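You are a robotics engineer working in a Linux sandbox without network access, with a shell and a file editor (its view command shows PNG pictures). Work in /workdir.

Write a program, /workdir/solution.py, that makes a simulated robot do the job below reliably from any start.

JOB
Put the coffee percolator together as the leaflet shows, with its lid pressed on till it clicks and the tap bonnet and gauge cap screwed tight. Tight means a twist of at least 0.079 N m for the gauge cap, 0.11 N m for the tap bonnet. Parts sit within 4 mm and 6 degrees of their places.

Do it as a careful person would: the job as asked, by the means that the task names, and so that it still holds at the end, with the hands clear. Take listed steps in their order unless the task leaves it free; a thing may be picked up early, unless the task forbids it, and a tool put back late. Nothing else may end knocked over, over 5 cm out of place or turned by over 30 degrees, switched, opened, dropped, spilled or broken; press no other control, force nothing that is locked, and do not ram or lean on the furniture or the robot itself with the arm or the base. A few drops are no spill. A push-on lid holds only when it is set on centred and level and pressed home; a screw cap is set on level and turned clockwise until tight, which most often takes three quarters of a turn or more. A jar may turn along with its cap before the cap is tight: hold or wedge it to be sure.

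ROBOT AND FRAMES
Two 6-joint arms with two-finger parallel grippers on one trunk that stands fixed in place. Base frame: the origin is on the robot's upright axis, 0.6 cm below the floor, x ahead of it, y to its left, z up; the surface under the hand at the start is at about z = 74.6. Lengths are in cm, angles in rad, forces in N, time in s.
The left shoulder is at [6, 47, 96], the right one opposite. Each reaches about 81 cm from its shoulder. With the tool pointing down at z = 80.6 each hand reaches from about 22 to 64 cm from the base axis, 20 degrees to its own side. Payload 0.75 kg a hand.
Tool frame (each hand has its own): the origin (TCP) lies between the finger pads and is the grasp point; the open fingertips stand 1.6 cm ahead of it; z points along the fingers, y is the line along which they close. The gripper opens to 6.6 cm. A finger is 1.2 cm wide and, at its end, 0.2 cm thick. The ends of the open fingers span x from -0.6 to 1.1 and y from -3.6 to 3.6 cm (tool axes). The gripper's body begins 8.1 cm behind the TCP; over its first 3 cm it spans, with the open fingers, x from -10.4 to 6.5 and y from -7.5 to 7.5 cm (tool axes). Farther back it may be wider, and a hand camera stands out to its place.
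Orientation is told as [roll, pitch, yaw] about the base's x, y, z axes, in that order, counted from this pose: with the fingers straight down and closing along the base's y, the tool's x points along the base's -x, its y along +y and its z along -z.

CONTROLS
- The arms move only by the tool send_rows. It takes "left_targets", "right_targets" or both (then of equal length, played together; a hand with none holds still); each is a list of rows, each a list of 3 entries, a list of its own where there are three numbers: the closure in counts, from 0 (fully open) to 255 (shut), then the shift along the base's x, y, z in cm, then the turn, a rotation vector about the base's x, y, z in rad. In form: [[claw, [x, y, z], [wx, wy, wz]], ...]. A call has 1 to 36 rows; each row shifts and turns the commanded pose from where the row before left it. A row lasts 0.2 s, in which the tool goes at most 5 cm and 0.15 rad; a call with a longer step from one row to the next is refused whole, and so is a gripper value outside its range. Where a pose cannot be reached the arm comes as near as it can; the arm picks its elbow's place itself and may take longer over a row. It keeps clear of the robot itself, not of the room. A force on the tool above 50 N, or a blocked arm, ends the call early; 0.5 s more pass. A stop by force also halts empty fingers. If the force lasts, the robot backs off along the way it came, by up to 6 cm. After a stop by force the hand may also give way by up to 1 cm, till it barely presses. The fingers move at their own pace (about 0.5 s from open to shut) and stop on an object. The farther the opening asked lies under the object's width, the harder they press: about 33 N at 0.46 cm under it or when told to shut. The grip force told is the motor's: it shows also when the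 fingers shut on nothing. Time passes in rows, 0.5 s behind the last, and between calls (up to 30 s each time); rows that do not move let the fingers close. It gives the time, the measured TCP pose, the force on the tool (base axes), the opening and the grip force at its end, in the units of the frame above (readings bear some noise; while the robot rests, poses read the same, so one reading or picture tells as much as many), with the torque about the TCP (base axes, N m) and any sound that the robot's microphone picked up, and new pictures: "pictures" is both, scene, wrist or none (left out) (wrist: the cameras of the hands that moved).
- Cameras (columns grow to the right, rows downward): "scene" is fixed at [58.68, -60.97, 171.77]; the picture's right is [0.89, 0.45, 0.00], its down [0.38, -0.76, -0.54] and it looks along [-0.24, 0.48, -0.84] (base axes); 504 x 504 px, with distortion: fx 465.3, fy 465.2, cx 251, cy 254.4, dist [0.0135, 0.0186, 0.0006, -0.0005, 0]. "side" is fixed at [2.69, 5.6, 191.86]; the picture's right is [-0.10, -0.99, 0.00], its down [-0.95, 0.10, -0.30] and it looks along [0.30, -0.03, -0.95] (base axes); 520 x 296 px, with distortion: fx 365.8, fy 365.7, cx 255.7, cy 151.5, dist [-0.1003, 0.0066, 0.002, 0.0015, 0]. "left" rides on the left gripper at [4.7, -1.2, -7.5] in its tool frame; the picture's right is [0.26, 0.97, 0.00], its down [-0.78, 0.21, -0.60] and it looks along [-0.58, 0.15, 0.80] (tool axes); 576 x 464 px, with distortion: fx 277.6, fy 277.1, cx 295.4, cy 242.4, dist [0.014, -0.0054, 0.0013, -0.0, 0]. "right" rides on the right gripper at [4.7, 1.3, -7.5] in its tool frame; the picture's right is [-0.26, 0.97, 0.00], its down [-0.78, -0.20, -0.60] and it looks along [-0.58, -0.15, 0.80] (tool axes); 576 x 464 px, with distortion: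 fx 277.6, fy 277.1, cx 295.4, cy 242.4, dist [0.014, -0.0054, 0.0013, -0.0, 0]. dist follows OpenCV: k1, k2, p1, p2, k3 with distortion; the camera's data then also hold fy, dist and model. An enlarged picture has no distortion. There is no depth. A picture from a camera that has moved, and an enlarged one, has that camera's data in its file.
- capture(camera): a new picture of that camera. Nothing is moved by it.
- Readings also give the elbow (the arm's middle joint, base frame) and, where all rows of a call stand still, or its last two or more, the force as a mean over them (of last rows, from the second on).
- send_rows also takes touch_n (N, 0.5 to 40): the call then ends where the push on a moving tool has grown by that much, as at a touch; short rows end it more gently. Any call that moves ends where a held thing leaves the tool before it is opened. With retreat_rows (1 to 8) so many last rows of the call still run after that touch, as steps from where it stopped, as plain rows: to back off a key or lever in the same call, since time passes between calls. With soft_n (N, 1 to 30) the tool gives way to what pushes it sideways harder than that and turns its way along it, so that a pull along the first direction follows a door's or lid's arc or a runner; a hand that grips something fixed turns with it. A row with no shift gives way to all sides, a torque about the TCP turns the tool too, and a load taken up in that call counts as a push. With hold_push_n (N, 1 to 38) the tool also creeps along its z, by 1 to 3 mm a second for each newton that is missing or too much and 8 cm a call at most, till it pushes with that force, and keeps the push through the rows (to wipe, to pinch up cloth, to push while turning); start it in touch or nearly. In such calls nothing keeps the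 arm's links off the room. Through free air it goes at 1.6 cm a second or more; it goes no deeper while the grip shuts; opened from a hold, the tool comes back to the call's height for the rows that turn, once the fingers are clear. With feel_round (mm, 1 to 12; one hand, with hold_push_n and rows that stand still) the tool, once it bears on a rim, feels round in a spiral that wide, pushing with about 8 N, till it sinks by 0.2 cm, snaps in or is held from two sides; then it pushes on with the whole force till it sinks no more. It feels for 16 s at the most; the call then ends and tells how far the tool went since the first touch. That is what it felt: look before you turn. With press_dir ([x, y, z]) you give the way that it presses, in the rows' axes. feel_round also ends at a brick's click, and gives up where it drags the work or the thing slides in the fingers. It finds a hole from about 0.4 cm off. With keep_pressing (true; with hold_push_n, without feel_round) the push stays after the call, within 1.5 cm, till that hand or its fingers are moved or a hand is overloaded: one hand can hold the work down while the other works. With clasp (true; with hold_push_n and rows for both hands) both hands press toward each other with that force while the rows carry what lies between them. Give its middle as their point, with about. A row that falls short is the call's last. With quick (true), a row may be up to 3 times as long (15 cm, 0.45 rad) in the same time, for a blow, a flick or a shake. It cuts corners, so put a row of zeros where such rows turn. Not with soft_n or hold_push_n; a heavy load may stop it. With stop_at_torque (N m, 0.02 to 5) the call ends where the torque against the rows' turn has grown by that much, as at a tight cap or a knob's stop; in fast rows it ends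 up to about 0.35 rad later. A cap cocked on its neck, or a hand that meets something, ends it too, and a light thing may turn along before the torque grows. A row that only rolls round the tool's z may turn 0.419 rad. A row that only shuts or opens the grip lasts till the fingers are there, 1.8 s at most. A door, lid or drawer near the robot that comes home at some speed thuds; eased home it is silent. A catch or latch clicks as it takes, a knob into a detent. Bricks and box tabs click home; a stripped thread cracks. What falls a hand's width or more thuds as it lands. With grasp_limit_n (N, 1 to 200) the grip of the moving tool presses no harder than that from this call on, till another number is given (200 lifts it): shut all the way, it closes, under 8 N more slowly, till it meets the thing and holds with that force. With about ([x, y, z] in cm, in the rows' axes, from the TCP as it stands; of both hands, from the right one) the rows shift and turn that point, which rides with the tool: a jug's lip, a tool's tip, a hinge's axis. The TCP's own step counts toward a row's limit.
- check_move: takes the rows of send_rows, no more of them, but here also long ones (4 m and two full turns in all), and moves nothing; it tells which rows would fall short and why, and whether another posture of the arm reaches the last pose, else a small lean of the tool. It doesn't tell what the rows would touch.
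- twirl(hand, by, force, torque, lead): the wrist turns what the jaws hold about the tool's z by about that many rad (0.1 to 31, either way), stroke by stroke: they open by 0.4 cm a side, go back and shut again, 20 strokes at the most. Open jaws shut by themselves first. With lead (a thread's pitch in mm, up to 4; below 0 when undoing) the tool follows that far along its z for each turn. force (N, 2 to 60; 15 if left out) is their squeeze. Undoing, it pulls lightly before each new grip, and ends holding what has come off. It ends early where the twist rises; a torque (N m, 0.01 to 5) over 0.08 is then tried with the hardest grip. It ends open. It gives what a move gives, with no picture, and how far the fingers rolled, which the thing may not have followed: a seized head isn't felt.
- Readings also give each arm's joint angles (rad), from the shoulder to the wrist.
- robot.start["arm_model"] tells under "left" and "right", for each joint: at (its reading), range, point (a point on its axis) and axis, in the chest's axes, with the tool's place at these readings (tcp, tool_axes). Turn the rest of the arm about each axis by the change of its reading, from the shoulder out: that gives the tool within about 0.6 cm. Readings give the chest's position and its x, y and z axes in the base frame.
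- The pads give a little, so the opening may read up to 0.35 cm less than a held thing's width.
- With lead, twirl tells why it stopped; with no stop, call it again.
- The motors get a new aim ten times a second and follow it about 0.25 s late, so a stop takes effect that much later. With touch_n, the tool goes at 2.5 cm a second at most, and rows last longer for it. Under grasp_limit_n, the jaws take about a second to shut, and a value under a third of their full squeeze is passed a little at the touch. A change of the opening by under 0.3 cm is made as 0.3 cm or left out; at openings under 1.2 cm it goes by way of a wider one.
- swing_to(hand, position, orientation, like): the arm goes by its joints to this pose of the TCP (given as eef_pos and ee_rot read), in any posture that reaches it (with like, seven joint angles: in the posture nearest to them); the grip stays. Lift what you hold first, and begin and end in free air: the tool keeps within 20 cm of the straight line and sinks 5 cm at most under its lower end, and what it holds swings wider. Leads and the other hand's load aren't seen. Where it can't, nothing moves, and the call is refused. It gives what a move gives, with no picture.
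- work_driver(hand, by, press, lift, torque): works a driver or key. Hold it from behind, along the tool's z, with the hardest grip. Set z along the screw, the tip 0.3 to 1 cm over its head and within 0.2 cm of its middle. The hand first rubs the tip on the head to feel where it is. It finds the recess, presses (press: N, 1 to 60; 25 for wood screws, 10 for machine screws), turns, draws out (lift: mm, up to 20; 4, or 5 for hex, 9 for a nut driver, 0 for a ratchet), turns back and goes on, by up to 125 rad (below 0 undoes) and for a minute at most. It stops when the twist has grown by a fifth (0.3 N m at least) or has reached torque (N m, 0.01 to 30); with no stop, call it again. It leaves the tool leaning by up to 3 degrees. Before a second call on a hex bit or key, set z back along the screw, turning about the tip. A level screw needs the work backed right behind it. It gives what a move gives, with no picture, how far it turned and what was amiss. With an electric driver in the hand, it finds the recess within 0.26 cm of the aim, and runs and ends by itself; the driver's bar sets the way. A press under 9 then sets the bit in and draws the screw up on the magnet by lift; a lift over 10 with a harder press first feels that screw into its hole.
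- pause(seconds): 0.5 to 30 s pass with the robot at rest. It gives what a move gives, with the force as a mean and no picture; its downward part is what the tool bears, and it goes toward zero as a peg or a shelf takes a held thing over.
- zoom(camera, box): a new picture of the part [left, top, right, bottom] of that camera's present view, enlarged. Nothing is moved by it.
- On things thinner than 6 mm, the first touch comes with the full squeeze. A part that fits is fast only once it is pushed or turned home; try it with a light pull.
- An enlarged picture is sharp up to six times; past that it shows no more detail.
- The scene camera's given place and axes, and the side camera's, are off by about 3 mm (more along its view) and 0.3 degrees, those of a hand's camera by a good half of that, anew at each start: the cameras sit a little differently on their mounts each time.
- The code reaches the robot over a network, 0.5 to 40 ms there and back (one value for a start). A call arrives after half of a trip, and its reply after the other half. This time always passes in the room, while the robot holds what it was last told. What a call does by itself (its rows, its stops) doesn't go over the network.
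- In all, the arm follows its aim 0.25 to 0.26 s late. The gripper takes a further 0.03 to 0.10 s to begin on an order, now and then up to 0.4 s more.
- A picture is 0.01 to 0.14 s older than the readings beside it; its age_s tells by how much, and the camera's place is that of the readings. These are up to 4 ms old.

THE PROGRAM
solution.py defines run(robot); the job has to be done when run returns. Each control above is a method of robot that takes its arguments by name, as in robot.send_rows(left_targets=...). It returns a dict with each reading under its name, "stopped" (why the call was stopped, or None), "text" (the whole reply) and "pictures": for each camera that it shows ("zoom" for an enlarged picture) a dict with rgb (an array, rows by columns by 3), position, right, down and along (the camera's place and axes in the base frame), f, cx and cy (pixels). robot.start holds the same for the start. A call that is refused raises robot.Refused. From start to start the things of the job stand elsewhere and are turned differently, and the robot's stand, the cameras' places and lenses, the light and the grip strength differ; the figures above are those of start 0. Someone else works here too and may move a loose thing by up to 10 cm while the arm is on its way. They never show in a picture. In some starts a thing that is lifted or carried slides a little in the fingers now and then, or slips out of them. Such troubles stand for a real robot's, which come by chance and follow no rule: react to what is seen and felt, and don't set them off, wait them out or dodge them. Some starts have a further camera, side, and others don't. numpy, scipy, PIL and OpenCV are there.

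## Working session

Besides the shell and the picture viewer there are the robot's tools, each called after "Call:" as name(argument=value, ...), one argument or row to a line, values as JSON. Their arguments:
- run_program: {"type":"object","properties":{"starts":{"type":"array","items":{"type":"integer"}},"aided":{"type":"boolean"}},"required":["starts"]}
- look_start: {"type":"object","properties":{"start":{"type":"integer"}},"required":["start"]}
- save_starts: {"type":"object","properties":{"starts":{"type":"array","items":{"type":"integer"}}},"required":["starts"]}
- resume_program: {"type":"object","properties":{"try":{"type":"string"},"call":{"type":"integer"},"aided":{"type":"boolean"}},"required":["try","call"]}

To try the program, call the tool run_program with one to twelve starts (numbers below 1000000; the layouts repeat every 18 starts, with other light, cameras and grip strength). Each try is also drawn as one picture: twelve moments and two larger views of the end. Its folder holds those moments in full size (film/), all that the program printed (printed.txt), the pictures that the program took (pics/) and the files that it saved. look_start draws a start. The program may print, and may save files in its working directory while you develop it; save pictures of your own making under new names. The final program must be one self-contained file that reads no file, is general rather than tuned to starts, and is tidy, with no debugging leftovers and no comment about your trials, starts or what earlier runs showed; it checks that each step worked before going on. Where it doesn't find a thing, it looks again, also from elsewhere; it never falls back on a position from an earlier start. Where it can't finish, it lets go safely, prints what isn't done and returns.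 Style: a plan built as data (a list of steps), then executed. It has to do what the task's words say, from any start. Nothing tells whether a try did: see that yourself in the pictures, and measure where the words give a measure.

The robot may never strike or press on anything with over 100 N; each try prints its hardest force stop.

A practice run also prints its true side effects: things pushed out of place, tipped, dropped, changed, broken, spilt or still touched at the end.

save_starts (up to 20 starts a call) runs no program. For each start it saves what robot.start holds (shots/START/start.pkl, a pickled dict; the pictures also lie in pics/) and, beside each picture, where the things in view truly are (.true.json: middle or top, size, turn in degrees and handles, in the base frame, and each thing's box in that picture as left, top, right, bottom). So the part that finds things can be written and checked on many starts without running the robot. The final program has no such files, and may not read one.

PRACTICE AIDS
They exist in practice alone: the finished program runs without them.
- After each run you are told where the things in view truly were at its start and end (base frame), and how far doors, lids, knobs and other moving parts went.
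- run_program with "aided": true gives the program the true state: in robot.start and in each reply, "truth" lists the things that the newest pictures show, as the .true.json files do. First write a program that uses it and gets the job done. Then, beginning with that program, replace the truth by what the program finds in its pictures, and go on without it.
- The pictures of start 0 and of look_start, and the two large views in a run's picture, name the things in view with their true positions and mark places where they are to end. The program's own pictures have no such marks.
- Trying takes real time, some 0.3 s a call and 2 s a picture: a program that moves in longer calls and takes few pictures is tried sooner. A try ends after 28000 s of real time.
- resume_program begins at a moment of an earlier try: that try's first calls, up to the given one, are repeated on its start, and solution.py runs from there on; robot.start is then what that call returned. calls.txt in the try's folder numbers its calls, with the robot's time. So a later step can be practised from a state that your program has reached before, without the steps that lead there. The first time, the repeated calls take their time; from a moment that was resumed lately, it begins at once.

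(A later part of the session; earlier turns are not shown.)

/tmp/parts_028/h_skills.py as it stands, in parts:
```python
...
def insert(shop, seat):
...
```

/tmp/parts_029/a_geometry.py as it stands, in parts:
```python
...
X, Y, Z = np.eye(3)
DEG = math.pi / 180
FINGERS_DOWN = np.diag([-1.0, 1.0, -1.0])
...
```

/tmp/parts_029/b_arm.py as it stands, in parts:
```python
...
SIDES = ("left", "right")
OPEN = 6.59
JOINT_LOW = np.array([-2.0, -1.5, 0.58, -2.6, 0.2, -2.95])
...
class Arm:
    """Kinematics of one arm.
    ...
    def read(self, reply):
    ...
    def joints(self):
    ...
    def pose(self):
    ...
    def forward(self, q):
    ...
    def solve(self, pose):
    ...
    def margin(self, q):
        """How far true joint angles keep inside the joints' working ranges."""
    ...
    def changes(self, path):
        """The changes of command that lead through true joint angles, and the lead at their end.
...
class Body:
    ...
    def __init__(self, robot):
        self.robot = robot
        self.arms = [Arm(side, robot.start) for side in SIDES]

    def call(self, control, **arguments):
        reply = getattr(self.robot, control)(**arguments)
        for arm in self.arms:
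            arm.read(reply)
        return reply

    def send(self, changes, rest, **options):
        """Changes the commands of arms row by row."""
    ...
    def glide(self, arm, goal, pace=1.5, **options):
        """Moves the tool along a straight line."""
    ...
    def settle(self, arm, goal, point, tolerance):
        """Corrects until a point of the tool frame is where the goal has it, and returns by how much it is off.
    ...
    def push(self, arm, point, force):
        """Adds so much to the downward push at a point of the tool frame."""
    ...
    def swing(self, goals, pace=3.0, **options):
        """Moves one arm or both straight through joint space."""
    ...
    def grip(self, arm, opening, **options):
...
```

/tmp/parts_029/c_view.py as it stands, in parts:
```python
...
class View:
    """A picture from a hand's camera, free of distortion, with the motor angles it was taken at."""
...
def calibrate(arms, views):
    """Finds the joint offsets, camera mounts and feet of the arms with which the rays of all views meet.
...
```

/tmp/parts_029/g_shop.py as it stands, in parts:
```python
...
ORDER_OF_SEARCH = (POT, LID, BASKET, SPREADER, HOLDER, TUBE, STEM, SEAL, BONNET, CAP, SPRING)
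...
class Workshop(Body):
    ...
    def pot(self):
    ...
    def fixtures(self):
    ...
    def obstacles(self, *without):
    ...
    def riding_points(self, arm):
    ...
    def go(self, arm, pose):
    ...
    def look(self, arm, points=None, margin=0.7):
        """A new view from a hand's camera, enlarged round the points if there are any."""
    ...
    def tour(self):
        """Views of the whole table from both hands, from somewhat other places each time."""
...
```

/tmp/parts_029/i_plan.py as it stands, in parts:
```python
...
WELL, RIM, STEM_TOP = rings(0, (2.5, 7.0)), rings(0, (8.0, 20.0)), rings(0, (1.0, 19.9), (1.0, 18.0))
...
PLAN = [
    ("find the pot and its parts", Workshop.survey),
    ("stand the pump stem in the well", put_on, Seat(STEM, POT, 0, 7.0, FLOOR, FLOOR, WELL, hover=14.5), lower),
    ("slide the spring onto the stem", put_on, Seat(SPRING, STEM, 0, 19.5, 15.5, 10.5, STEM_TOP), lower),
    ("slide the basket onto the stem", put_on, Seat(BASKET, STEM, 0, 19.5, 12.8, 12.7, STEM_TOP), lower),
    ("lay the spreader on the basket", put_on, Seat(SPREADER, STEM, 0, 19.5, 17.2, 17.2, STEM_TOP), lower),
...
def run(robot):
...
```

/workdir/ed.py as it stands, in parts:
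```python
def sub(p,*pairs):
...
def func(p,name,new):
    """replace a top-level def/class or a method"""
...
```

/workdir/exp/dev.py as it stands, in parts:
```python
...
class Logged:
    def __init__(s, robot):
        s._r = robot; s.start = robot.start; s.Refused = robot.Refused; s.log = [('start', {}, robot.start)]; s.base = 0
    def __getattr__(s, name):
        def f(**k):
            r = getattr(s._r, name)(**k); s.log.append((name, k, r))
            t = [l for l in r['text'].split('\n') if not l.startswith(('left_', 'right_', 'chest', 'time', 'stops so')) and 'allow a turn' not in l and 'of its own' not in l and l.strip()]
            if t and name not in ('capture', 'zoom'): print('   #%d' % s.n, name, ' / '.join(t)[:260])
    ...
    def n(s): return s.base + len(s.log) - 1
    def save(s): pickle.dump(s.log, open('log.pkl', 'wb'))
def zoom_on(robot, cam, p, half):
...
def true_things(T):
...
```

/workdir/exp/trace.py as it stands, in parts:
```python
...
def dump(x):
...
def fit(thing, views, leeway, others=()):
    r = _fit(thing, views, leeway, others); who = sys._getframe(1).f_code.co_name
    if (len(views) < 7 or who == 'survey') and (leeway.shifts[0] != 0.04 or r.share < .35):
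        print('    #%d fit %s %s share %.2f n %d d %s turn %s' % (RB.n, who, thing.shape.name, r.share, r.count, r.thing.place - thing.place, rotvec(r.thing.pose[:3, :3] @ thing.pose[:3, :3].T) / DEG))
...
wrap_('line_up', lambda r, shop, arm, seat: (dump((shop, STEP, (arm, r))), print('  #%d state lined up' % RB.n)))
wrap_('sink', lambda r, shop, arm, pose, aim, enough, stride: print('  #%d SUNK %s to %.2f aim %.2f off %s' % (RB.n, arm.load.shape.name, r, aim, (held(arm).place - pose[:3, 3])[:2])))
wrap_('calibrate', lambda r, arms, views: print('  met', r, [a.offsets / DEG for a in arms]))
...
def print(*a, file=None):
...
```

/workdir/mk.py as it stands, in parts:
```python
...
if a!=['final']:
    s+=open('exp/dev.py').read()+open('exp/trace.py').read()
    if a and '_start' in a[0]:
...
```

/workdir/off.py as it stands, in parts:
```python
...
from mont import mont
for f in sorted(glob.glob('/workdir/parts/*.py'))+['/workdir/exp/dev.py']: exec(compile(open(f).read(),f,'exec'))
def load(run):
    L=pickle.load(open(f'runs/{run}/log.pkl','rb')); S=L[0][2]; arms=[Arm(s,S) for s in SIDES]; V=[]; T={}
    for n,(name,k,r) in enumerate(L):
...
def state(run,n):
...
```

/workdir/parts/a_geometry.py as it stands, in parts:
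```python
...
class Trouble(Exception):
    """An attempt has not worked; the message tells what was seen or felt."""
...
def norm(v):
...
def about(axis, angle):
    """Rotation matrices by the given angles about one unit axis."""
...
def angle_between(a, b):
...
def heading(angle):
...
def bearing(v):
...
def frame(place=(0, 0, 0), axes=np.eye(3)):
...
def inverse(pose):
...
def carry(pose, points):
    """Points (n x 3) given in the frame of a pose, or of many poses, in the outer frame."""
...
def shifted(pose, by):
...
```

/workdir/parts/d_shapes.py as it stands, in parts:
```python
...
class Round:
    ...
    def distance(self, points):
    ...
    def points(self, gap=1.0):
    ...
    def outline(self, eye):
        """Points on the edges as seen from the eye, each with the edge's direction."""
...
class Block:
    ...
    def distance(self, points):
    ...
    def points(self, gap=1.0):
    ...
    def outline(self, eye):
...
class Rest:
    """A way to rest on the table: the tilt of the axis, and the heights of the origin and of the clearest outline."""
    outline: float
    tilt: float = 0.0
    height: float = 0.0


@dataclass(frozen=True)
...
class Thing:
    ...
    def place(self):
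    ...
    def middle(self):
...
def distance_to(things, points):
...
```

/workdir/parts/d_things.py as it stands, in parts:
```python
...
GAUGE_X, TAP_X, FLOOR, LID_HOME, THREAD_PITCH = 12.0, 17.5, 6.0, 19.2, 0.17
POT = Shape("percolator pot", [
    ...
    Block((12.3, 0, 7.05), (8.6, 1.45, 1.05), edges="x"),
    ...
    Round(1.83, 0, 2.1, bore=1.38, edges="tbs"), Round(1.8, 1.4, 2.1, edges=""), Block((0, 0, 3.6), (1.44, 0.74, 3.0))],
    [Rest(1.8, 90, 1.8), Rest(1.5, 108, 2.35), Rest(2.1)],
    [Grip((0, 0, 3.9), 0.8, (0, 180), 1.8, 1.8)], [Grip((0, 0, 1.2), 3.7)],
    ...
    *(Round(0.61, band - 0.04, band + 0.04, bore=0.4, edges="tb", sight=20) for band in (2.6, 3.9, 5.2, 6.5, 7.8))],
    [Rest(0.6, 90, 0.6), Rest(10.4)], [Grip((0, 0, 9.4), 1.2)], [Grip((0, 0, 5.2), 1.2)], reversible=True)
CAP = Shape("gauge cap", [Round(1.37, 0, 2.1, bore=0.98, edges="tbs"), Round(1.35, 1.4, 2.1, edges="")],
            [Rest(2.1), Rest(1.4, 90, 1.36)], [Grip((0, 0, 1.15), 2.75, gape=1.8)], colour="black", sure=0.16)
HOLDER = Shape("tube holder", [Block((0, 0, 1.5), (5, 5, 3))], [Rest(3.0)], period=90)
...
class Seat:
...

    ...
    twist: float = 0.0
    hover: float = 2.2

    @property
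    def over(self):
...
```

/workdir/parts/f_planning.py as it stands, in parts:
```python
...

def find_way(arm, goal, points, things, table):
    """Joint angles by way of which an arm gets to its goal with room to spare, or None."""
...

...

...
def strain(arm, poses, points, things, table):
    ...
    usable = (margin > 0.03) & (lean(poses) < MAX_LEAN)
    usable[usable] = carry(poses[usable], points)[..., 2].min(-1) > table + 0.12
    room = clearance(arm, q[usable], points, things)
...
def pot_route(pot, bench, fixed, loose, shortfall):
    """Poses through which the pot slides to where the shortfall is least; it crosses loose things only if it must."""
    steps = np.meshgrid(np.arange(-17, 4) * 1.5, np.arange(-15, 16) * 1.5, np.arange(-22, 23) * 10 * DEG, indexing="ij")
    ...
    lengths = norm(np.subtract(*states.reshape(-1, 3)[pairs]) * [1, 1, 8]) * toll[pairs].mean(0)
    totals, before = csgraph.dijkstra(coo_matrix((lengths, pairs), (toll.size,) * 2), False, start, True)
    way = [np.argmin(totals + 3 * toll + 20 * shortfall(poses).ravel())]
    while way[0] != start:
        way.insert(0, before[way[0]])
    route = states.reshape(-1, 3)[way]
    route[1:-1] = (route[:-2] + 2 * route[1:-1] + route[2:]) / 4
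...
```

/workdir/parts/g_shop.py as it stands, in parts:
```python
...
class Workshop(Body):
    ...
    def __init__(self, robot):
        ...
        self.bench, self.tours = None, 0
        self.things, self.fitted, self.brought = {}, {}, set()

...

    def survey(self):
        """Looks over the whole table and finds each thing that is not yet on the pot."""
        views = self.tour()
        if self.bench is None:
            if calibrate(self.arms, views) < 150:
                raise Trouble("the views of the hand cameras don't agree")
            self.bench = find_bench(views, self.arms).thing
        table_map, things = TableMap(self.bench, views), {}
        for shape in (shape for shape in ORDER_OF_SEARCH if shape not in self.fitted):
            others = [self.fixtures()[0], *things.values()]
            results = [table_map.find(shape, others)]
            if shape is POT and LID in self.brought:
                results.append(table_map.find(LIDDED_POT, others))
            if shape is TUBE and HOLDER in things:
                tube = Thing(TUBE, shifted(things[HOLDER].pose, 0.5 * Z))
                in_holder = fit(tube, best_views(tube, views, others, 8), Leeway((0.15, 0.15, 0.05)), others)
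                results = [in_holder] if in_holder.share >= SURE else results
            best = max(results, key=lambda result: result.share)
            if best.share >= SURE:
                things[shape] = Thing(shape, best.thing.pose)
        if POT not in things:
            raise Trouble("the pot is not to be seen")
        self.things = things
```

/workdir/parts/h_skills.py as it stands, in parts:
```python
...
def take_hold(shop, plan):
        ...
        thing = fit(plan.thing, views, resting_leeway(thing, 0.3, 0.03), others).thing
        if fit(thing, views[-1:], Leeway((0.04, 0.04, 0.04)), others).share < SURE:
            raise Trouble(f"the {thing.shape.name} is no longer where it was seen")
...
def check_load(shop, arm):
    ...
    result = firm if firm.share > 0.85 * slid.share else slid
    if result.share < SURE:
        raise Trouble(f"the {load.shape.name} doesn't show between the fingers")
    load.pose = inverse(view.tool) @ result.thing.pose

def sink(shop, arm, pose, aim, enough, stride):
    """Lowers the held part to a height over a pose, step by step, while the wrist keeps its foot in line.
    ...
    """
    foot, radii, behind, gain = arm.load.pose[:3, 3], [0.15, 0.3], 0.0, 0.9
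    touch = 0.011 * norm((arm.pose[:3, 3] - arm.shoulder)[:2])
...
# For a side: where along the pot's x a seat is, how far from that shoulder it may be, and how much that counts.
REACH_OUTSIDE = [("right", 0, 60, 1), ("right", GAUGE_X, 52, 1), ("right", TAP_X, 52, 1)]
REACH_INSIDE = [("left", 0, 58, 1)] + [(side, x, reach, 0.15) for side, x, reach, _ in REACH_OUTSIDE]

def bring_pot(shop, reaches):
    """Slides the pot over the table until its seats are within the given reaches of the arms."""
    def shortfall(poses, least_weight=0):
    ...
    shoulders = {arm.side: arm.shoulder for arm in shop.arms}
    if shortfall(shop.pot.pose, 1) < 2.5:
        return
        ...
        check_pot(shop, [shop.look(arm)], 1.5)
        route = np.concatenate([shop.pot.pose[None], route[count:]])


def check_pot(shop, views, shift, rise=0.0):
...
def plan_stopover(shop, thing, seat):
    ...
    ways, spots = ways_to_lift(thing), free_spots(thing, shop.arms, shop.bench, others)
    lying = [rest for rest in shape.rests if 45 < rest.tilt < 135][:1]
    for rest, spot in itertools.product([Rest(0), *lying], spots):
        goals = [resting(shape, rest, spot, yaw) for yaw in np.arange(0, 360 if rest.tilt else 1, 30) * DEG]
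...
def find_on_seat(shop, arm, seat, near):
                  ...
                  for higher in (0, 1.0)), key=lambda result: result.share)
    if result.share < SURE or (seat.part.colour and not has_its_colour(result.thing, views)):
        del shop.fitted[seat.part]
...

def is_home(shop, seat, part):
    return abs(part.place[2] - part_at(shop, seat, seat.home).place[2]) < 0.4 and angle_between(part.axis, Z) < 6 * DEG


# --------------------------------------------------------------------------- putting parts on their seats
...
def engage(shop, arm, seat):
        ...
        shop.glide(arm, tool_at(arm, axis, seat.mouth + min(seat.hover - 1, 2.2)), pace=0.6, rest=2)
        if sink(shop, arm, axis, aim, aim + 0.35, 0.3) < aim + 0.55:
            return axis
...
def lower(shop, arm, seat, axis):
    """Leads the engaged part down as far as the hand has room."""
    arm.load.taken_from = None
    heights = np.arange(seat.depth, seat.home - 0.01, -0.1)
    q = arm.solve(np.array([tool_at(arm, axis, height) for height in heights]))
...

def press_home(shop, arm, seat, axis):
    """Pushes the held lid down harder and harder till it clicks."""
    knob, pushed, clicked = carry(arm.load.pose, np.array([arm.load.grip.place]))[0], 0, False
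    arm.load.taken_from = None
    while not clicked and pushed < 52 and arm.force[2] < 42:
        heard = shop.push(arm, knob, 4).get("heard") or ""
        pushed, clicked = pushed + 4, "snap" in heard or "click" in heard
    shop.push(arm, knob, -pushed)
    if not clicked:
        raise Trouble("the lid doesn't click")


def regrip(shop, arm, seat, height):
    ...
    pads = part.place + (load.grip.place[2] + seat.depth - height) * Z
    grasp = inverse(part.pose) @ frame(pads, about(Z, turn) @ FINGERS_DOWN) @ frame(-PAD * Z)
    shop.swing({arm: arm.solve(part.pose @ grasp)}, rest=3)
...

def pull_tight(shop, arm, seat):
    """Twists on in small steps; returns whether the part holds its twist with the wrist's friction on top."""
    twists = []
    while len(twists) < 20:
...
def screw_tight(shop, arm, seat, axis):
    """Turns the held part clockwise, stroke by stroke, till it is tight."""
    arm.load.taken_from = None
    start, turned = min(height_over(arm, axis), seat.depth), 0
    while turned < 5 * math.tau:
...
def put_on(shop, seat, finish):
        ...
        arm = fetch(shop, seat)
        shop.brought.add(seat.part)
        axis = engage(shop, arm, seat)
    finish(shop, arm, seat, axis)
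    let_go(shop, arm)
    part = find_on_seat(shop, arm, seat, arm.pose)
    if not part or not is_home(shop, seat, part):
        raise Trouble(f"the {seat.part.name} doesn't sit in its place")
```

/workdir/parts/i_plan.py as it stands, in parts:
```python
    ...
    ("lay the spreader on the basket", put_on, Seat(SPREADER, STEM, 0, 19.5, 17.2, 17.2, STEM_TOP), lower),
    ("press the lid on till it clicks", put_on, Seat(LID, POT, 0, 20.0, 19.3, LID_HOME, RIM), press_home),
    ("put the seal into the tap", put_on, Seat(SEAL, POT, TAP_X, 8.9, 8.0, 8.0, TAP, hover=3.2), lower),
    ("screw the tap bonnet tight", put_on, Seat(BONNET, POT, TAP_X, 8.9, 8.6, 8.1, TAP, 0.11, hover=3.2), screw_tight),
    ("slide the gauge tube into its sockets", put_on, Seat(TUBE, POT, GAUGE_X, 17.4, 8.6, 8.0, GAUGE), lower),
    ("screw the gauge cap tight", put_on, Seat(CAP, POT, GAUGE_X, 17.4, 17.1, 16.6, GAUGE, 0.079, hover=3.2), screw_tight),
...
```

```bash
cd /workdir && cat > e.py <<'E'
from ed import *
sub('f_planning.py','''carry(poses[usable], points)[..., 2].min(-1) > table + 0.12''','''(carry(poses[usable], points)[..., 2] + 0.05 * points[:, 2]).min(-1) > table + 0.04''')
sub('d_shapes.py','''    """A way to rest on the table: the tilt of the axis, and the heights of the origin and of the clearest outline."""''','''    """A way to rest on the table: the height of the clearest outline, the tilt of the axis and the height of the origin.

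    A thing is put down only in a steady way.
    """''','''    height: float = 0.0
''','''    height: float = 0.0
    steady: bool = True
''')
sub('d_things.py','Rest(10.4)','Rest(10.4, steady=False)','Rest(1.5, 108, 2.35)','Rest(1.5, 108, 2.35, steady=False)')
sub('i_plan.py','17.4, 8.6, 8.0','17.4, 8.8, 8.0','19.3, LID_HOME, RIM)','19.3, LID_HOME, RIM, stir=0.3)')
sub('d_things.py','''    hover: float = 2.2
''','''    hover: float = 2.2
    stir: float = 0.15
''','''in N m.
''','''in N m.
    The part hovers so high over the mouth to be lined up, and is first stirred so far where it catches.
''')
sub('h_skills.py','''    lying = [rest for rest in shape.rests if 45 < rest.tilt < 135][:1]
    for rest, spot in itertools.product([Rest(0), *lying], spots):''','''    rests = sorted((rest for rest in shape.rests if rest.steady), key=lambda rest: rest.tilt)
    for rest, spot in itertools.product(rests, spots):''',
'''        if fit(thing, views[-1:], Leeway((0.04, 0.04, 0.04)), others).share < SURE:''','''        if share_shown(thing, views[-1:], others) < 0.75 * thing.shape.sure:''',
'''    if result.share < SURE:
        raise Trouble(f"the {load.shape.name} doesn't show''','''    if result.share < load.shape.sure:
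        raise Trouble(f"the {load.shape.name} doesn't show''',
'def sink(shop, arm, pose, aim, enough, stride):','def sink(shop, arm, pose, aim, enough, stride, stir=0.15):','[0.15, 0.3], 0.0, 0.9','[stir, 2 * stir], 0.0, 0.9',
'aim + 0.35, 0.3)','aim + 0.35, 0.3, seat.stir)',
'''    if result.share < SURE:
        raise Trouble("the pot is no''','''    if result.share < POT.sure:
        raise Trouble("the pot is no''',
'''    if result.share < SURE or (seat.part''','''    if result.share < seat.part.sure or (seat.part''',
'''REACH_OUTSIDE = [("right", 0, 60, 1), ("right", GAUGE_X, 52, 1), ("right", TAP_X, 52, 1)]
REACH_INSIDE = [("left", 0, 58, 1)] + [(side, x, reach, 0.15) for side, x, reach, _ in REACH_OUTSIDE]''',
'''REACH_OUTSIDE = (("right", 0, 60, 1), ("right", GAUGE_X, 52, 1), ("right", TAP_X, 52, 1))
REACH_INSIDE = (("left", 0, 58, 1), *((side, x, reach, 0.15) for side, x, reach, _ in REACH_OUTSIDE))''',
'''    if shortfall(shop.pot.pose, 1) < 2.5:''','''    if shortfall(shop.pot.pose, 1) < shop.shortfalls.get(reaches, 0) + 2.5:''',
'''route[count:]])
''','''route[count:]])
    shop.shortfalls[reaches] = shortfall(shop.pot.pose, 1)
''','''until its seats are within the given reaches of the arms."""''','''until its seats are within the given reaches of the arms, or as near as can be."""''')
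sub('g_shop.py','''        self.things, self.fitted, self.brought = {}, {}, set()''','''        self.things, self.fitted, self.brought, self.shortfalls = {}, {}, set(), {}''',
'in_holder.share >= SURE','in_holder.share >= 0.7 * SURE','''            best = max(results, key=lambda result: result.share)
            if best.share >= SURE:
''','''            best = max(results, key=lambda result: result.share)
            if best.share >= SURE:
''')
func('g_shop.py','survey','''
    def survey(self):
        """Looks over the whole table and finds each thing that is not yet on the pot."""
        views = self.tour()
        if self.bench is None:
            if calibrate(self.arms, views) < 150:
                raise Trouble("the views of the hand cameras don't agree")
            self.bench = find_bench(views, self.arms).thing
        table_map, things = TableMap(self.bench, views), {}
        for shape in ORDER_OF_SEARCH:
            if shape not in self.fitted and (thing := self.locate(shape, table_map, things)):
                things[shape] = thing
        if POT not in things:
            raise Trouble("the pot is not to be seen")
        self.things = things

    def locate(self, shape, table_map, found):
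        """The thing of that shape among those not found so far, or None."""
        others = [self.fixtures()[0], *found.values()]
        if shape is TUBE and HOLDER in found:
            tube = Thing(TUBE, shifted(found[HOLDER].pose, 0.5 * Z))
            in_holder = fit(tube, best_views(tube, table_map.views, others, 8), Leeway((0.15, 0.15, 0.05)), others)
            if in_holder.share >= 0.7 * SURE:
                return in_holder.thing
        guises = [POT, LIDDED_POT] if shape is POT and LID in self.brought else [shape]
        best = max((table_map.find(guise, others) for guise in guises), key=lambda result: result.share)
        return Thing(shape, best.thing.pose) if best.share >= SURE else None
''')
sub('b_arm.py','''        self.arms = [Arm(side, robot.start) for side in SIDES]
''','''        self.arms = [Arm(side, robot.start) for side in SIDES]
        self.has_clicked = False
''','''            arm.read(reply)
        return reply
''','''            arm.read(reply)
        self.has_clicked |= any(sound in (reply.get("heard") or "") for sound in ("snap", "click"))
        return reply
''')
func('h_skills.py','press_home','''
def press_home(shop, arm, seat, axis):
    """Pushes the held lid down harder and harder till it clicks."""
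    knob, pushed = carry(arm.load.pose, np.array([arm.load.grip.place]))[0], 0
    while not pushed or not shop.has_clicked and pushed < 52 and arm.force[2] < 42:
        shop.push(arm, knob, 4)
        pushed += 4
    shop.push(arm, knob, -pushed)
    if not shop.has_clicked:
        raise Trouble("the lid doesn't click")
''')
func('h_skills.py','let_go','''
def let_go(shop, arm, rise=4.0):
    shop.grip(arm, arm.load.grip.width + arm.load.grip.berth)
    arm.load = None
    shop.glide(arm, shifted(arm.pose, rise * Z), pace=0.7, rest=2)
''')
func('h_skills.py','is_home','''
def is_home(shop, seat, part):
    return -0.7 < part.place[2] - part_at(shop, seat, seat.home).place[2] < 0.4 and angle_between(part.axis, Z) < 6 * DEG
''')
func('h_skills.py','regrip','''
def follow_neck(shop, part):
    """Notes how the pot has turned on its foot, by the part on one of its necks."""
    shop.things[POT] = Thing(POT, frame(shop.pot.place, about(Z, bearing(part.place - shop.pot.place))))


def regrip(shop, arm, seat, height):
    """Lets go of a screwed part whose foot is at that height, winds the wrist back over it and takes hold again."""
    load, part = arm.load, held(arm)
    part.pose = frame([*part.place[:2], shop.pot.place[2] + height], about(Z, bearing(part.pose[:3, 0])))
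    rise = part.shape.height - load.grip.place[2] + 1.2
    let_go(shop, arm, rise)
    step = (part.shape.period or 10) * DEG
    wound_back = bearing(arm.pose[:3, 1]) - 90 * DEG + arm.motors[5] - JOINT_LOW[5] - 0.1

    def grasp_on(thing):
        turn = wound_back - (wound_back - bearing(thing.pose[:3, 0])) % step
        return frame(thing.place + load.grip.place[2] * Z + 0.15 * Z, about(Z, turn) @ FINGERS_DOWN) @ frame(-PAD * Z)

    shop.swing({arm: arm.solve(shifted(grasp_on(part), rise * Z))}, rest=3)
    views = [shop.look(arm, outline_points(part))]
    leeway = Leeway((0.2, 0.2, 0.04), (0, 0, 0.1 * bool(part.shape.period)))
    result = max((fit(guess, views, leeway) for guess in (part, best_spin(part, views, []))), key=lambda result: result.share)
    if result.share < part.shape.sure:
        raise Trouble(f"the {part.shape.name} doesn't show on its neck")
    follow_neck(shop, result.thing)
    if abs(arm.solve(grasp_on(result.thing))[5] - arm.joints[5]) > 0.3:
        shop.swing({arm: arm.solve(shifted(grasp_on(result.thing), rise * Z))})
    shop.settle(arm, grasp_on(result.thing), PAD * Z, 0.1)
    close_on(shop, arm, result.thing, load.grip)
''')
sub('h_skills.py','''as far as the hand has room."""
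    arm.load.taken_from = None
''','''as far as the hand has room."""
''','''till it is tight."""
    arm.load.taken_from = None
''','''till it is tight."""
''','''pull_tight(shop, arm, seat):
            return
''','''pull_tight(shop, arm, seat):
            return follow_neck(shop, held(arm))
''','''        shop.brought.add(seat.part)
        axis = engage(shop, arm, seat)
    finish(shop, arm, seat, axis)
    let_go(shop, arm)
''','''        shop.brought.add(seat.part)
        shop.has_clicked = False
        axis = engage(shop, arm, seat)
        arm.load.taken_from = None
    finish(shop, arm, seat, axis)
    below_rim = 0 if seat.x else shop.pot.place[2] + POT.height - arm.pose[2, 3]
    let_go(shop, arm, 4 + max(below_rim, 0))
''')
sub('exp/trace.py','aim, enough, stride: print','aim, *_: print',"who == 'survey'","who == 'locate'")
sub('exp/dev.py',"""s.log = [('start', {}, robot.start)]; s.base = 0""","""s.log = []; s.base = 0; s.f = open('log.pkl', 'wb'); s.note('start', {}, robot.start)
    def note(s, name, k, r):
        pickle.dump((name, k, r), s.f); s.f.flush(); s.log.append((name, None, {'truth': r.get('truth')}))""","s.log.append((name, k, r))\n","s.note(name, k, r)\n","pickle.dump(s.log, open('log.pkl', 'wb'))","s.f.close()")
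E
python3 e.py; sed -i "s/L=pickle.load(open(f'runs\/{run}\/log.pkl','rb'))/L=log_of(run)/" off.py; sed -n 1,40p t10.py | cut -c1-200; ls shots/3/pics
```

```text
from off import *
arms,V,T=calibrated('014_start0',17); by={v.n:v for v in V}
mk=lambda r,b,h:[Round(r,0,h,bore=b)]
W=true_things(T); s=W[SPRING]; s.pose[2,3]=75.02
tv=best_views(s,[v for v in V if 0<v.n<17],[],6); s=fit(s,tv,Leeway((.5,.5,0))).thing; print(s.place)
s=fit(s,tv+[by[75],by[77]],Leeway((.2,.2,0))).thing; print(s.place)
t=dims(mk,dict(r=.82,b=.67,h=2.2),s.pose,[by[75],by[77]],Leeway((.1,.1,0)),reaches=(.05,.04,.03,.02,.02),sd=.1)
mont([drawn(v,[s],crop=1.3,size=500) for v in (by[75],by[77])]+[drawn(by[113],[],size=500)],'v/a.png',3)
000_left.json
000_left.png
000_left.true.json
000_right.json
000_right.png
000_right.true.json
000_scene.json
000_scene.png
000_scene.true.json
000_side.json
000_side.png
000_side.true.json
```

```bash
cd /workdir && cat > e.py <<'E'
from ed import *
sub('h_skills.py','thing.place + load.grip.place[2] * Z + 0.15 * Z, about(Z, turn) @ FINGERS_DOWN) @ frame(-PAD * Z)','pads, about(Z, turn) @ FINGERS_DOWN) @ frame(-PAD * Z)',
'''% step
''','''% step
        pads = thing.place + (load.grip.place[2] + seat.depth - height) * Z
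''')
sub('d_things.py','2.75, gape=1.8)','2.75, gape=1.8, berth=1.4)')
E
python3 e.py; grep -l 'true.json' t*.py; cat > dry.py <<'E'
"""dry.py first last [seed] [p_drop] : the program on ideal kinematics"""
from off import *
import json,traceback,builtins
def layout(n):
    T={}
    for f in glob.glob(f'shots/{n}/pics/*.true.json'):
        d=json.load(open(f))
        for t in (d['things'] if isinstance(d,dict) else d): T.setdefault(t['name']+('' if t['name']!='leaflet' else 'LR'[t['centre'][1]<0]),t)
    return T
if __name__=='__main__':
    for n in range(18):
        T=layout(n); W=true_things(T); print(n,[s.name for s in ORDER_OF_SEARCH if s not in W],T['leafletL']['centre'],T['leafletL']['yaw'],T['leafletR']['centre'],'pot',W[POT].place,round(bearing(W[POT].pose[:3,0])/DEG),[s.name for s,t in W.items() if t.axis[2]<.9 and s is not BONNET])
    for n in range(4):
        s=state(f'029_start{n}',16)[0]; print(s.bench.place,bearing(s.bench.pose[:3,0])/DEG,s.pot.place,bearing(s.things[BONNET].axis)/DEG,bearing(true_things(layout(n))[BONNET].axis)/DEG)
E
python3 dry.py
```

```text
tab.py
0 [] [65.6, 36.4, 87.9] -92.0 [62.1, -37.5, 87.9] pot [54.9  -1.24 74.6 ] 174 []
1 [] [64.3, 36.2, 86.8] -90.0 [63.4, -37.9, 86.8] pot [58.08 -0.81 73.5 ] 172 []
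2 [] [57.7, 32.9, 87.4] -91.0 [56.1, -41.1, 87.4] pot [43.98 -4.94 74.1 ] -4 []Traceback (most recent call last):
  File "/workdir/dry.py", line 12, in <module>
    T=layout(n); W=true_things(T); print(n,[s.name for s in ORDER_OF_SEARCH if s not in W],T['leafletL']['centre'],T['leafletL']['yaw'],T['leafletR']['centre'],'pot',W[POT].place,round(bearing(W[POT].pose[:3,0])/DEG),[s.name for s,t in W.items() if t.axis[2]<.9 and s is not BONNET])
                                                                                           ~^^^^^^^^^^^^
KeyError: 'leafletL'
```

```bash
cd /workdir && sed -i "s/T\['leafletL'\]\['centre'\],T\['leafletL'\]\['yaw'\],T\['leafletR'\]\['centre'\]/[(k,T[k]['centre'][:2],T[k]['yaw']) for k in T if 'leaf' in k]/" dry.py; python3 dry.py | sed 's/leaflet//g'
```

```text
0 [] [('R', [62.1, -37.5], 88.0), ('L', [65.6, 36.4], -92.0)] pot [54.9  -1.24 74.6 ] 174 []
1 [] [('R', [63.4, -37.9], 89.0), ('L', [64.3, 36.2], -90.0)] pot [58.08 -0.81 73.5 ] 172 []
2 [] [('R', [56.1, -41.1], 89.0), ('L', [57.7, 32.9], -91.0)] pot [43.98 -4.94 74.1 ] -4 []
3 [] [('R', [61.7, -38.7], 87.0)] pot [58.13 -0.28 74.8 ] 178 []
4 [] [('L', [66.1, 42.5], -85.0)] pot [53.07  5.82 74.2 ] 2 []
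5 [] [] pot [57.51  5.55 74.4 ] -175 []
6 [] [('R', [72.4, -46.5], 93.0)] pot [ 61.1  -10.86  74.  ] -174 []
7 ['tube holder'] [('L', [57.8, 23.9], -90.0)] pot [ 52.33 -12.18  73.  ] 178 []
8 [] [('L', [64.5, 33.4], -88.0)] pot [59.73 -4.99 74.6 ] 179 []
9 [] [('L', [57.1, 40.2], -86.0), ('R', [61.9, -33.7], 94.0)] pot [51.12  2.26 73.6 ] -176 []
10 ['tube holder'] [('L', [64.0, 31.2], -88.0)] pot [61.02 -5.53 73.7 ] -177 []
11 ['tube holder'] [('L', [66.0, 35.9], -91.0)] pot [57.75 -1.89 74.6 ] 170 []
12 [] [('L', [64.3, 46.8], -82.0)] pot [60.72  9.97 74.2 ] -177 []
13 [] [('L', [67.3, 26.4], -87.0)] pot [ 61.13 -10.82  74.7 ] -178 []
14 [] [] pot [54.82  2.74 74.2 ] 176 []
15 ['tube holder'] [('L', [64.1, 47.2], -85.0)] pot [61.33  8.52 74.5 ] 178 []
16 [] [('R', [61.9, -36.6], 91.0)] pot [51.02 -1.76 73.6 ] 176 []
17 [] [('L', [58.9, 46.6], -85.0), ('R', [64.4, -27.2], 95.0)] pot [52.79  9.43 74.4 ] -173 []
[26.99  0.72 75.03] -1.5903266297515903 [54.89 -1.06 75.06] -11.510652780230929 -12.0
[27.57 -1.16 73.81] -0.6654270579371144 [58.74 -1.5  73.73] -22.897771078295754 -23.0
[20.59 -3.45 74.2 ] -0.4154540718445012 [44.56 -4.73 74.24] 179.73958694105036 180.0
[27.55 -0.   74.65] -2.64739179339751 [58.84 -0.18 74.74] -127.67171479608074 -128.0
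```

```bash
cd /workdir && python3 - <<'E'
s=open('dry.py').read(); s=s[:s.index("if __name__")]
s+='''
import off
G=off.__dict__
class Refused(Exception): pass
class World: pass
Wd=World()
class Robot:
    Refused=Refused
    def __init__(s,n): s.start=pickle.load(open(f'shots/{n}/start.pkl','rb'))
def true_of(shape):
    if shape is LIDDED_POT: shape=POT
    if shape in Wd.on: return Thing(shape,true_of(POT).pose@Wd.on[shape])
    if Wd.held and Wd.held[1] is shape: return Thing(shape,Wd.held[0].pose@Wd.held[2])
    return Wd.things[shape]
def scatter(shop,shape,at,sd,keep=False):
    for k in range(999):
        rests=[r for r in shape.rests if r.steady and not (shape is STEM and not r.tilt)]
        spot=np.r_[at[:2]+Wd.rng.normal(size=2)*(sd+k*.02),shop.table]
        t=resting(shape,rests[Wd.rng.integers(len(rests))],spot,Wd.rng.uniform(0,7)); t.pose=t.pose@frame(axes=about(Z,Wd.rng.uniform(0,7)))
        if keep: t=Thing(shape,shifted(Wd.things[shape].pose,(spot-at)*[1,1,0]))
        oth=shop.fixtures()+[o for s,o in Wd.things.items() if s is not shape]
        loc=carry(inverse(shop.bench.pose),spot[None])[0]
        if loc[0]>2 and abs(loc[1])<58 and distance_to(oth,outline_points(t)).min()>.05 and min(norm((o.place-spot)[:2])-min(o.shape.radius,8) for o in oth[2:])>0 and min(t.distance(outline_points(o)).min() for o in oth[2:])>0.05: break
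    Wd.things[shape]=t
class Dry(Workshop):
    def send(s,changes,rest,**o):
        Wd.calls+=1; Wd.time+=.5+.2*(rest+len(next(iter(changes.values())))); who=[f.name for f in traceback.extract_stack()]
        for arm,ch in changes.items():
            qs=arm.motors+np.array(ch)
            if s.bench is not None:
                hs=Wd.held[1] if Wd.held and Wd.held[0] is arm else None
                if hs and OPEN*(1-arm.claw/255)>arm.opening+.3:
                    t=true_of(hs); Wd.held=None; seat=SEATS.get(hs)
                    if seat and norm((t.place-carry(true_of(POT).pose,seat.x*X[None])[0])[:2])<.6 and t.place[2]>s.table+4: Wd.on[hs]=frame((seat.x,0,seat.home),true_of(POT).pose[:3,:3].T@t.pose[:3,:3])
                    else: t.pose[2,3]+=s.table-outline_points(t)[:,2].min(); Wd.things[hs]=t
                    hs=None
                if not hs:
                    arm.opening=OPEN*(1-arm.claw/255)
                    if arm.claw==255:
                        pad=carry(arm.pose,PAD[None])[0]
                        d,sh,g=min(((norm(carry(true_of(sh).pose,np.array([p]))[0]-pad),sh,g) for sh in ORDER_OF_SEARCH for g in sh.grips+sh.spare_grips for p in [g.place,sh.height*Z-g.place][:1+sh.reversible]),key=lambda x:x[0])
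                        if d<1: Wd.held=(arm,sh,inverse(arm.pose)@true_of(sh).pose); Wd.things.pop(sh,0); Wd.on.pop(sh,0); arm.opening=g.width-.15; hs=sh
                if hs not in (None,POT) and 'go' in who and len(qs)>4 and Wd.rng.random()<Wd.p and Wd.drops<3:
                    k=Wd.rng.integers(len(qs)); qs=qs[:k+1]; drop=True
                else: drop=False
                qq=np.concatenate([np.linspace(a,b,4)[1:] for a,b in zip(np.r_[arm.motors[None],qs],qs)])
                for t in s.fixtures()+[true_of(sh) for sh in ORDER_OF_SEARCH if sh is not hs]:
                    c=clearance(arm,qq,s.riding_points(arm) if 'go' in who else hand_points(arm,arm.opening),[t]).min()
                    if c<(.3 if 'tour' in who else -.08): Wd.hits.setdefault((t.shape.name,arm.side,'/'.join(w for w in who[4:-1] if w not in ('play','swing','glide','put_on','travel','urge'))),round(c,2))
                arm.motors=arm.command=qs[-1]; arm.slack=np.zeros(6); arm.twist=1; arm.squeeze=30*bool(hs)
                if drop:
                    at=true_of(hs).middle; Wd.held=None; scatter(s,hs,at,4); arm.opening=0; Wd.drops+=1; raise Trouble('DROP %s'%true_of(hs).middle[:2].round())
        if 'press_home' in who: s.has_clicked=True
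        stopped=None
        if 'stop_at_torque' in o: Wd.rolls+=1; stopped=Wd.rolls%7==0
        return dict(stopped=stopped,text='')
    def look(s,arm,points=None,margin=0):
        Wd.calls+=1; Wd.pics+=1; c=arm.pose@arm.mount
        return View(arm,dict(rgb=np.zeros((464,576,3),np.uint8),position=c[:3,3],right=c[:3,0],down=c[:3,1],along=c[:3,2],**arm.lens))
    def survey(s):
        s.bench=Wd.bench
        class V(dict):
            def __missing__(s,k): return s
        sw=s.swing; s.swing=lambda *a,**k:(sw(*a,**k),V())[1]; G['View'],v=(lambda *a:0),View
        try: s.tour()
        finally: G['View']=v; del s.swing
        s.things={sh:Thing(sh,t.pose.copy()) for sh,t in Wd.things.items() if sh not in s.fitted}
def dry_fit(thing,views,leeway,others=()):
    t=true_of(thing.shape); n=sum(x.weights.sum() for x in sightings(thing,views,others,thing.place,np.zeros((1,6))))
    if norm(t.middle-thing.middle)>1.2: return Fit(thing)
    return Fit(Thing(thing.shape,shifted(thing.pose,(t.middle-thing.middle)*[1,1,leeway.shifts[2]>.05])),2*thing.shape.sure*n/max(n,25*len(views)),n)
G['fit']=dry_fit; G['has_its_colour']=lambda *a:True; G['best_spin']=lambda t,*a:t; G['DEAD_BAND']=np.zeros(6)
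SEATS={p[2].part:p[2] for p in PLAN if len(p)>2}
def dry(n,seed=0,p=0,sd=0):
    T=layout(n); W=true_things(T); z=W[POT].place[2]
    if HOLDER not in W: W[HOLDER]=Thing(HOLDER,frame([*W[TUBE].place[:2],z]))
    k=[k for k in T if 'leaf' in k]
    if k: sg=1 if k[0][-1]=='L' else -1; B=frame([*T[k[0]]['centre'][:2],z],about(Z,(T[k[0]]['yaw']+90*sg)*DEG))@frame((-37,-37*sg,0))
    else: B=frame(W[POT].place-31*X)
    Wd.__dict__.update(things=W,on={},held=None,bench=Thing(BENCH,B),calls=0,pics=0,time=0,hits={},rolls=0,p=p,drops=0,rng=np.random.default_rng(seed*100+n))
    W[BONNET].pose=W[BONNET].pose@frame(axes=about(Z,Wd.rng.uniform(0,7)))
    shop=Dry(Robot(n)); t0=time.time(); out=[]
    if sd:
        shop.bench=Wd.bench
        for sh in SEATS:
            if sh is not TUBE and Wd.rng.random()<.3: scatter(shop,sh,W[sh].middle,sd,True)
        shop.bench=None
    G['print']=lambda m:out.append(m); G['Workshop']=lambda r:shop
    PLAN[0]=(PLAN[0][0],Dry.survey)
    run(None)
    print(n,seed,'FAIL' if out[-1].startswith('Not') else 'ok','calls',Wd.calls,'pics',Wd.pics,'t %.0f cpu %.0f'%(Wd.time,time.time()-t0),'pot',true_of(POT).place[:2].round(),round(bearing(true_of(POT).pose[:3,0])/DEG),'tap in %.0f'%carry(inverse(B)@true_of(POT).pose,TAP_X*X[None])[0,0],flush=True)
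    for m in dict.fromkeys(out):
        if m.startswith('Trouble') and ('DROP' not in m or out[-1].startswith('Not')): print('    ',m[24:])
    for k,v in Wd.hits.items(): print('     HIT',*k,v)
    return shop
if __name__=='__main__':
    a=[eval(x) for x in sys.argv[1:]]
    for n in range(a[0],a[1]+1): dry(n,*a[2:])
'''
open('dry.py','w').write(s)
E
export OMP_NUM_THREADS=1 OPENBLAS_NUM_THREADS=1; (python3 dry.py 0 8 > v/d0.txt 2>&1 & python3 dry.py 9 17 > v/d1.txt 2>&1; wait); cat v/d0.txt v/d1.txt | cut -c1-170
```

```text
0 0 ok calls 558 pics 172 t 976 cpu 26 pot [41.  2.] -166 tap in -2
1 0 ok calls 570 pics 176 t 998 cpu 29 pot [40.  1.] -158 tap in -3
2 0 FAIL calls 415 pics 117 t 819 cpu 41 pot [30. -5.] -34 tap in 25
     put the seal into the tap: the right arm finds no clear way
3 0 ok calls 559 pics 172 t 977 cpu 26 pot [42.  1.] -162 tap in -1
4 0 FAIL calls 505 pics 152 t 906 cpu 31 pot [52. -2.] -137 tap in 5
     press the lid on till it clicks: the right arm finds no clear way
5 0 ok calls 572 pics 176 t 948 cpu 30 pot [41.  1.] -125 tap in 4
6 0 ok calls 552 pics 172 t 958 cpu 28 pot [43. -3.] -174 tap in -7
     HIT water spreader left let_go/grip -0.14
7 0 FAIL calls 344 pics 92 t 687 cpu 23 pot [31. -8.] -112 tap in 4
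     put the seal into the tap: no hand can take the tap seal the way it lies
     HIT water spreader left let_go/grip -0.1
8 0 ok calls 552 pics 172 t 981 cpu 27 pot [42.  1.] -171 tap in -4
9 0 ok calls 547 pics 172 t 924 cpu 26 pot [41.  1.] -166 tap in 1
10 0 ok calls 595 pics 180 t 1029 cpu 32 pot [45. -3.] -177 tap in -1
     HIT water spreader left let_go/grip -0.1
11 0 ok calls 606 pics 180 t 1079 cpu 32 pot [41.  1.] -130 tap in 2
12 0 FAIL calls 405 pics 113 t 780 cpu 30 pot [43.  2.] -147 tap in -6
     screw the tap bonnet tight: the right arm finds no clear way
13 0 ok calls 562 pics 172 t 999 cpu 28 pot [43. -5.] -178 tap in -6
     HIT water spreader left let_go/grip -0.14
14 0 ok calls 570 pics 176 t 975 cpu 29 pot [41.  1.] -164 tap in 1
     HIT surroundings right engage/line_up/sight_seat/look_round/go -0.68
15 0 ok calls 591 pics 180 t 1010 cpu 31 pot [42.  1.] -132 tap in -2
16 0 ok calls 573 pics 176 t 1021 cpu 34 pot [41.  1.] -164 tap in -1
17 0 FAIL calls 517 pics 157 t 903 cpu 43 pot [42.  0.] -163 tap in -1
     put the seal into the tap: the right arm finds no clear way
     HIT water spreader left let_go/grip -0.1
```

```bash
cd /workdir && python3 - <<'E'
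from ed import *
sub('./dry.py','''    def look(s,arm''','''    def go(s,arm,pose):
        try: super().go(arm,pose)
        except Trouble as e:
            if 'DROP' not in str(e) and not Wd.nw:
                Wd.nw=1; pts=s.riding_points(arm)
                for q in (arm.joints,arm.solve(pose)): builtins.print('     NOWAY',[f.name for f in traceback.extract_stack()][-4:-1],arm.forward(q)[:3,3],q,min((round(float(clearance(arm,q,pts,[t])),2),t.shape.name) for t in s.obstacles()),arm.load and arm.load.shape.name)
                pickle.dump((arm.side,arm.joints,arm.solve(pose),pts,[(t.shape.name,t.pose) for t in s.obstacles()],s.table),open('v/noway_%d.pkl'%Wd.n,'wb'))
            raise
    def look(s,arm''','calls=0,pics=0','calls=0,nw=0,n=n,pics=0')
E
export OMP_NUM_THREADS=1 OPENBLAS_NUM_THREADS=1; ( (for n in 2 4; do python3 dry.py $n $n; done) > v/d0.txt 2>&1 & (for n in 12 17; do python3 dry.py $n $n; done) > v/d1.txt 2>&1; wait); cat v/d0.txt v/d1.txt | tr -s ' '| cut -c1-190
```

```text
 NOWAY ['pick_up', 'take_hold', 'travel'] [ 40.66 -24.71 89.05] [ 0.57 0.3 1.75 0. 1.09 -2.5 ] (1.56, 'surroundings') None
 NOWAY ['pick_up', 'take_hold', 'travel'] [26.16 7.32 82.95] [ 1.22 0.99 0.74 0. 1.41 -0.18] (0.31, 'percolator pot') None
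2 0 FAIL calls 415 pics 117 t 819 cpu 38 pot [30. -5.] -34 tap in 25
 put the seal into the tap: the right arm finds no clear way
 NOWAY ['sight_seat', 'look_round', 'travel'] [ 43.3 -17.86 83.22] [ 0.4 0.6 1.62 0.77 1.07 -2.01] (0.34, 'percolator pot') percolator lid
 NOWAY ['sight_seat', 'look_round', 'travel'] [ 41.08 0.11 101.49] [ 0.98 0.4 1.31 -0.2 0.81 0.33] (2.2, 'percolator pot') percolator lid
4 0 FAIL calls 505 pics 152 t 906 cpu 30 pot [52. -2.] -137 tap in 5
 press the lid on till it clicks: the right arm finds no clear way
 NOWAY ['pick_up', 'take_hold', 'travel'] [27.72 2.92 88.9 ] [ 1.16 0.75 0.98 -0. 1.41 -2.03] (1.59, 'percolator lid') None
 NOWAY ['pick_up', 'take_hold', 'travel'] [ 38.34 -18.47 82.1 ] [ 0.93 0.64 1.55 -0.48 1.27 -0.69] (0.57, 'percolator pot') None
12 0 FAIL calls 405 pics 113 t 780 cpu 28 pot [43. 2.] -147 tap in -6
 screw the tap bonnet tight: the right arm finds no clear way
 NOWAY ['engage', 'line_up', 'travel'] [28.25 5.11 81.25] [ 1.17 0.94 0.9 -0. 1.31 -1.28] (1.3, 'percolator pot') tap seal
 NOWAY ['engage', 'line_up', 'travel'] [25.23 -4.7 89.35] [ 1.14 0.46 1.49 -0. 1.2 -2.03] (2.84, 'percolator pot') tap seal
17 0 FAIL calls 517 pics 157 t 903 cpu 41 pot [42. 0.] -163 tap in -1
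 put the seal into the tap: the right arm finds no clear way
 HIT water spreader left let_go/grip -0.1
```

```bash
cd /workdir && cat > e.py <<'E'
from ed import *
func('f_planning.py','find_way','''
def way_stations(arm, start, goal):
    """Joint angles over and behind the straight way from the start to the goal."""
    for q in np.linspace(start, goal, 5):
        pose, out = arm.forward(q), heading(q[0])
        for up, back, tip in [(3, 0, 0), (7, 0, 0), (7, 5, 0), (12, 1, 0), (17, 4, 0), (17, 4, 0.3), (24, 0, 0),
                              (14, 12, 0), (24, 10, 0), (32, 12, 0), (2, 10, 0)]:
            yield arm.solve(frame(pose[:3, 3] + up * Z - back * out, about(np.cross(out, Z), tip) @ pose[:3, :3]))
        yield arm.solve(backed(pose, APPROACH))
        yield np.array([q[0], -0.35, 1.6, 0, 1.6, q[5]])


def escape(arm, q, room):
    """Joint angles that lead step by step out of a tight place, upward and toward the shoulder."""
    random = np.random.default_rng(0)
    for stride in np.linspace(0.7, 2.0, 14):
        tries = q + stride * random.uniform(-1, 1, (70, 6)) * [0.03, 0.04, 0.07, 0.1, 0.1, 0.15]
        worth = np.minimum(room(tries), 3) + 0.15 * arm.forward(tries)[:, 2, 3] - 5 * tries[:, 1]
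        q = tries[np.argmax(worth + 100 * np.minimum(arm.margin(tries) - 0.02, 0))]
        yield q


def find_way(arm, goal, points, things, table):
    """Joint angles by way of which an arm gets to its goal with room to spare, or None."""
    def room(q):
        return np.minimum(clearance(arm, q, points, things), carry(arm.forward(q), points)[..., 2].min(-1) - table)

    def shortest(stations, spare):
        stations = np.array(stations)
        nodes = np.r_[ends, stations[(arm.margin(stations) > 0) & is_clear(stations, spare)]]
        places = arm.forward(nodes)[:, :3, 3]
        lengths, checked = norm(places[:, None] - places) + 4 * norm(nodes[:, None] - nodes) + 3, set()
        while len(way := cheapest_path(lengths, 0, lambda totals: 1)):
            for a, b in zip(way, way[1:]):
                q = np.linspace(nodes[a], nodes[b], 3 + int(lengths[a, b] / min(spare, 1.2)))
                if (a, b) not in checked and not all(is_clear(q[first::4], spare).all() for first in (2, 0, 1, 3)):
                    lengths[a, b] = lengths[b, a] = np.inf
                    break
                checked.add((a, b))
            else:
                return nodes[way[1:]]
        return None

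    def is_clear(q, spare):
        away = norm(arm.forward(q)[:, None, :3, 3] - arm.forward(ends)[:, :3, 3])
        return room(q) >= np.minimum(spare, (room_at_ends - 0.15 + min(0.12, 0.08 * spare) * away).min(1))

    ends = np.array([arm.joints, goal])
    room_at_ends, stations = room(ends), list(way_stations(arm, *ends))
    way = shortest(stations, 2.5)
    if way is None:
        stations += [q for end in ends for q in escape(arm, end, room)]
    for spare in (1.5, 0.6):
        way = shortest(stations, spare) if way is None else way
    return way
''')
sub('f_planning.py','''def way_stations(''','''def cheapest_path(lengths, start, choose_end):
    """The nodes of a graph from the start to the end that is chosen by the costs of getting there; none if cut off."""
    totals, before = csgraph.dijkstra(lengths, directed=False, indices=start, return_predecessors=True)
    way = [choose_end(totals)]
    while way[0] != start and way[0] >= 0:
        way.insert(0, before[way[0]])
    return way if way[0] == start else []


def way_stations(''','''    totals, before = csgraph.dijkstra(coo_matrix((lengths, pairs), (toll.size,) * 2), False, start, True)
    way = [np.argmin(totals + 3 * toll + 20 * shortfall(poses).ravel())]
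    while way[0] != start:
        way.insert(0, before[way[0]])
''','''    overhang = np.maximum(5 - carry(inverse(bench.pose) @ poses, TAP_X * X[None])[..., 0, 0], 0)
    at_end = 3 * toll + (20 * shortfall(poses) + 5 * overhang).ravel()
    way = cheapest_path(coo_matrix((lengths, pairs), (toll.size,) * 2), start, lambda totals: np.argmin(totals + at_end))
''','''"""Poses through which the pot slides to where the shortfall is least; it crosses loose things only if it must."""''',
'''"""Poses through which the pot slides to where the shortfall is least and its tap is over the table.

    It crosses loose things only if it must.
    """''')
E
python3 e.py; cat > t11.py <<'E'
from dry import *
S={s.name:s for s in [*ORDER_OF_SEARCH,SURROUNDINGS,STAND]}
for f in glob.glob('v/noway_*.pkl'):
    side,a,b,pts,th,table=pickle.load(open(f,'rb')); arm=Arm(side,Robot(2).start); arm.motors=a; t0=time.time()
    w=find_way(arm,b,pts,[Thing(S[n],p) for n,p in th],table); print(f,time.time()-t0,None if w is None else arm.forward(w)[:,:3,3].round().tolist())
E
python3 t11.py
```

```text
v/noway_2.pkl 2.7710487842559814 [[36.0, -10.0, 104.0], [23.0, 15.0, 93.0], [26.0, 7.0, 83.0]]
v/noway_4.pkl 4.738294839859009 [[43.0, -20.0, 82.0], [52.0, -20.0, 91.0], [51.0, -22.0, 95.0], [52.0, -17.0, 109.0], [41.0, 0.0, 102.0]]
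v/noway_17.pkl 0.9151325225830078 [[25.0, 7.0, 85.0], [25.0, -5.0, 89.0]]
v/noway_12.pkl 2.4624569416046143 [[24.0, -6.0, 91.0], [31.0, -21.0, 85.0], [39.0, -23.0, 82.0], [38.0, -18.0, 82.0]]
```

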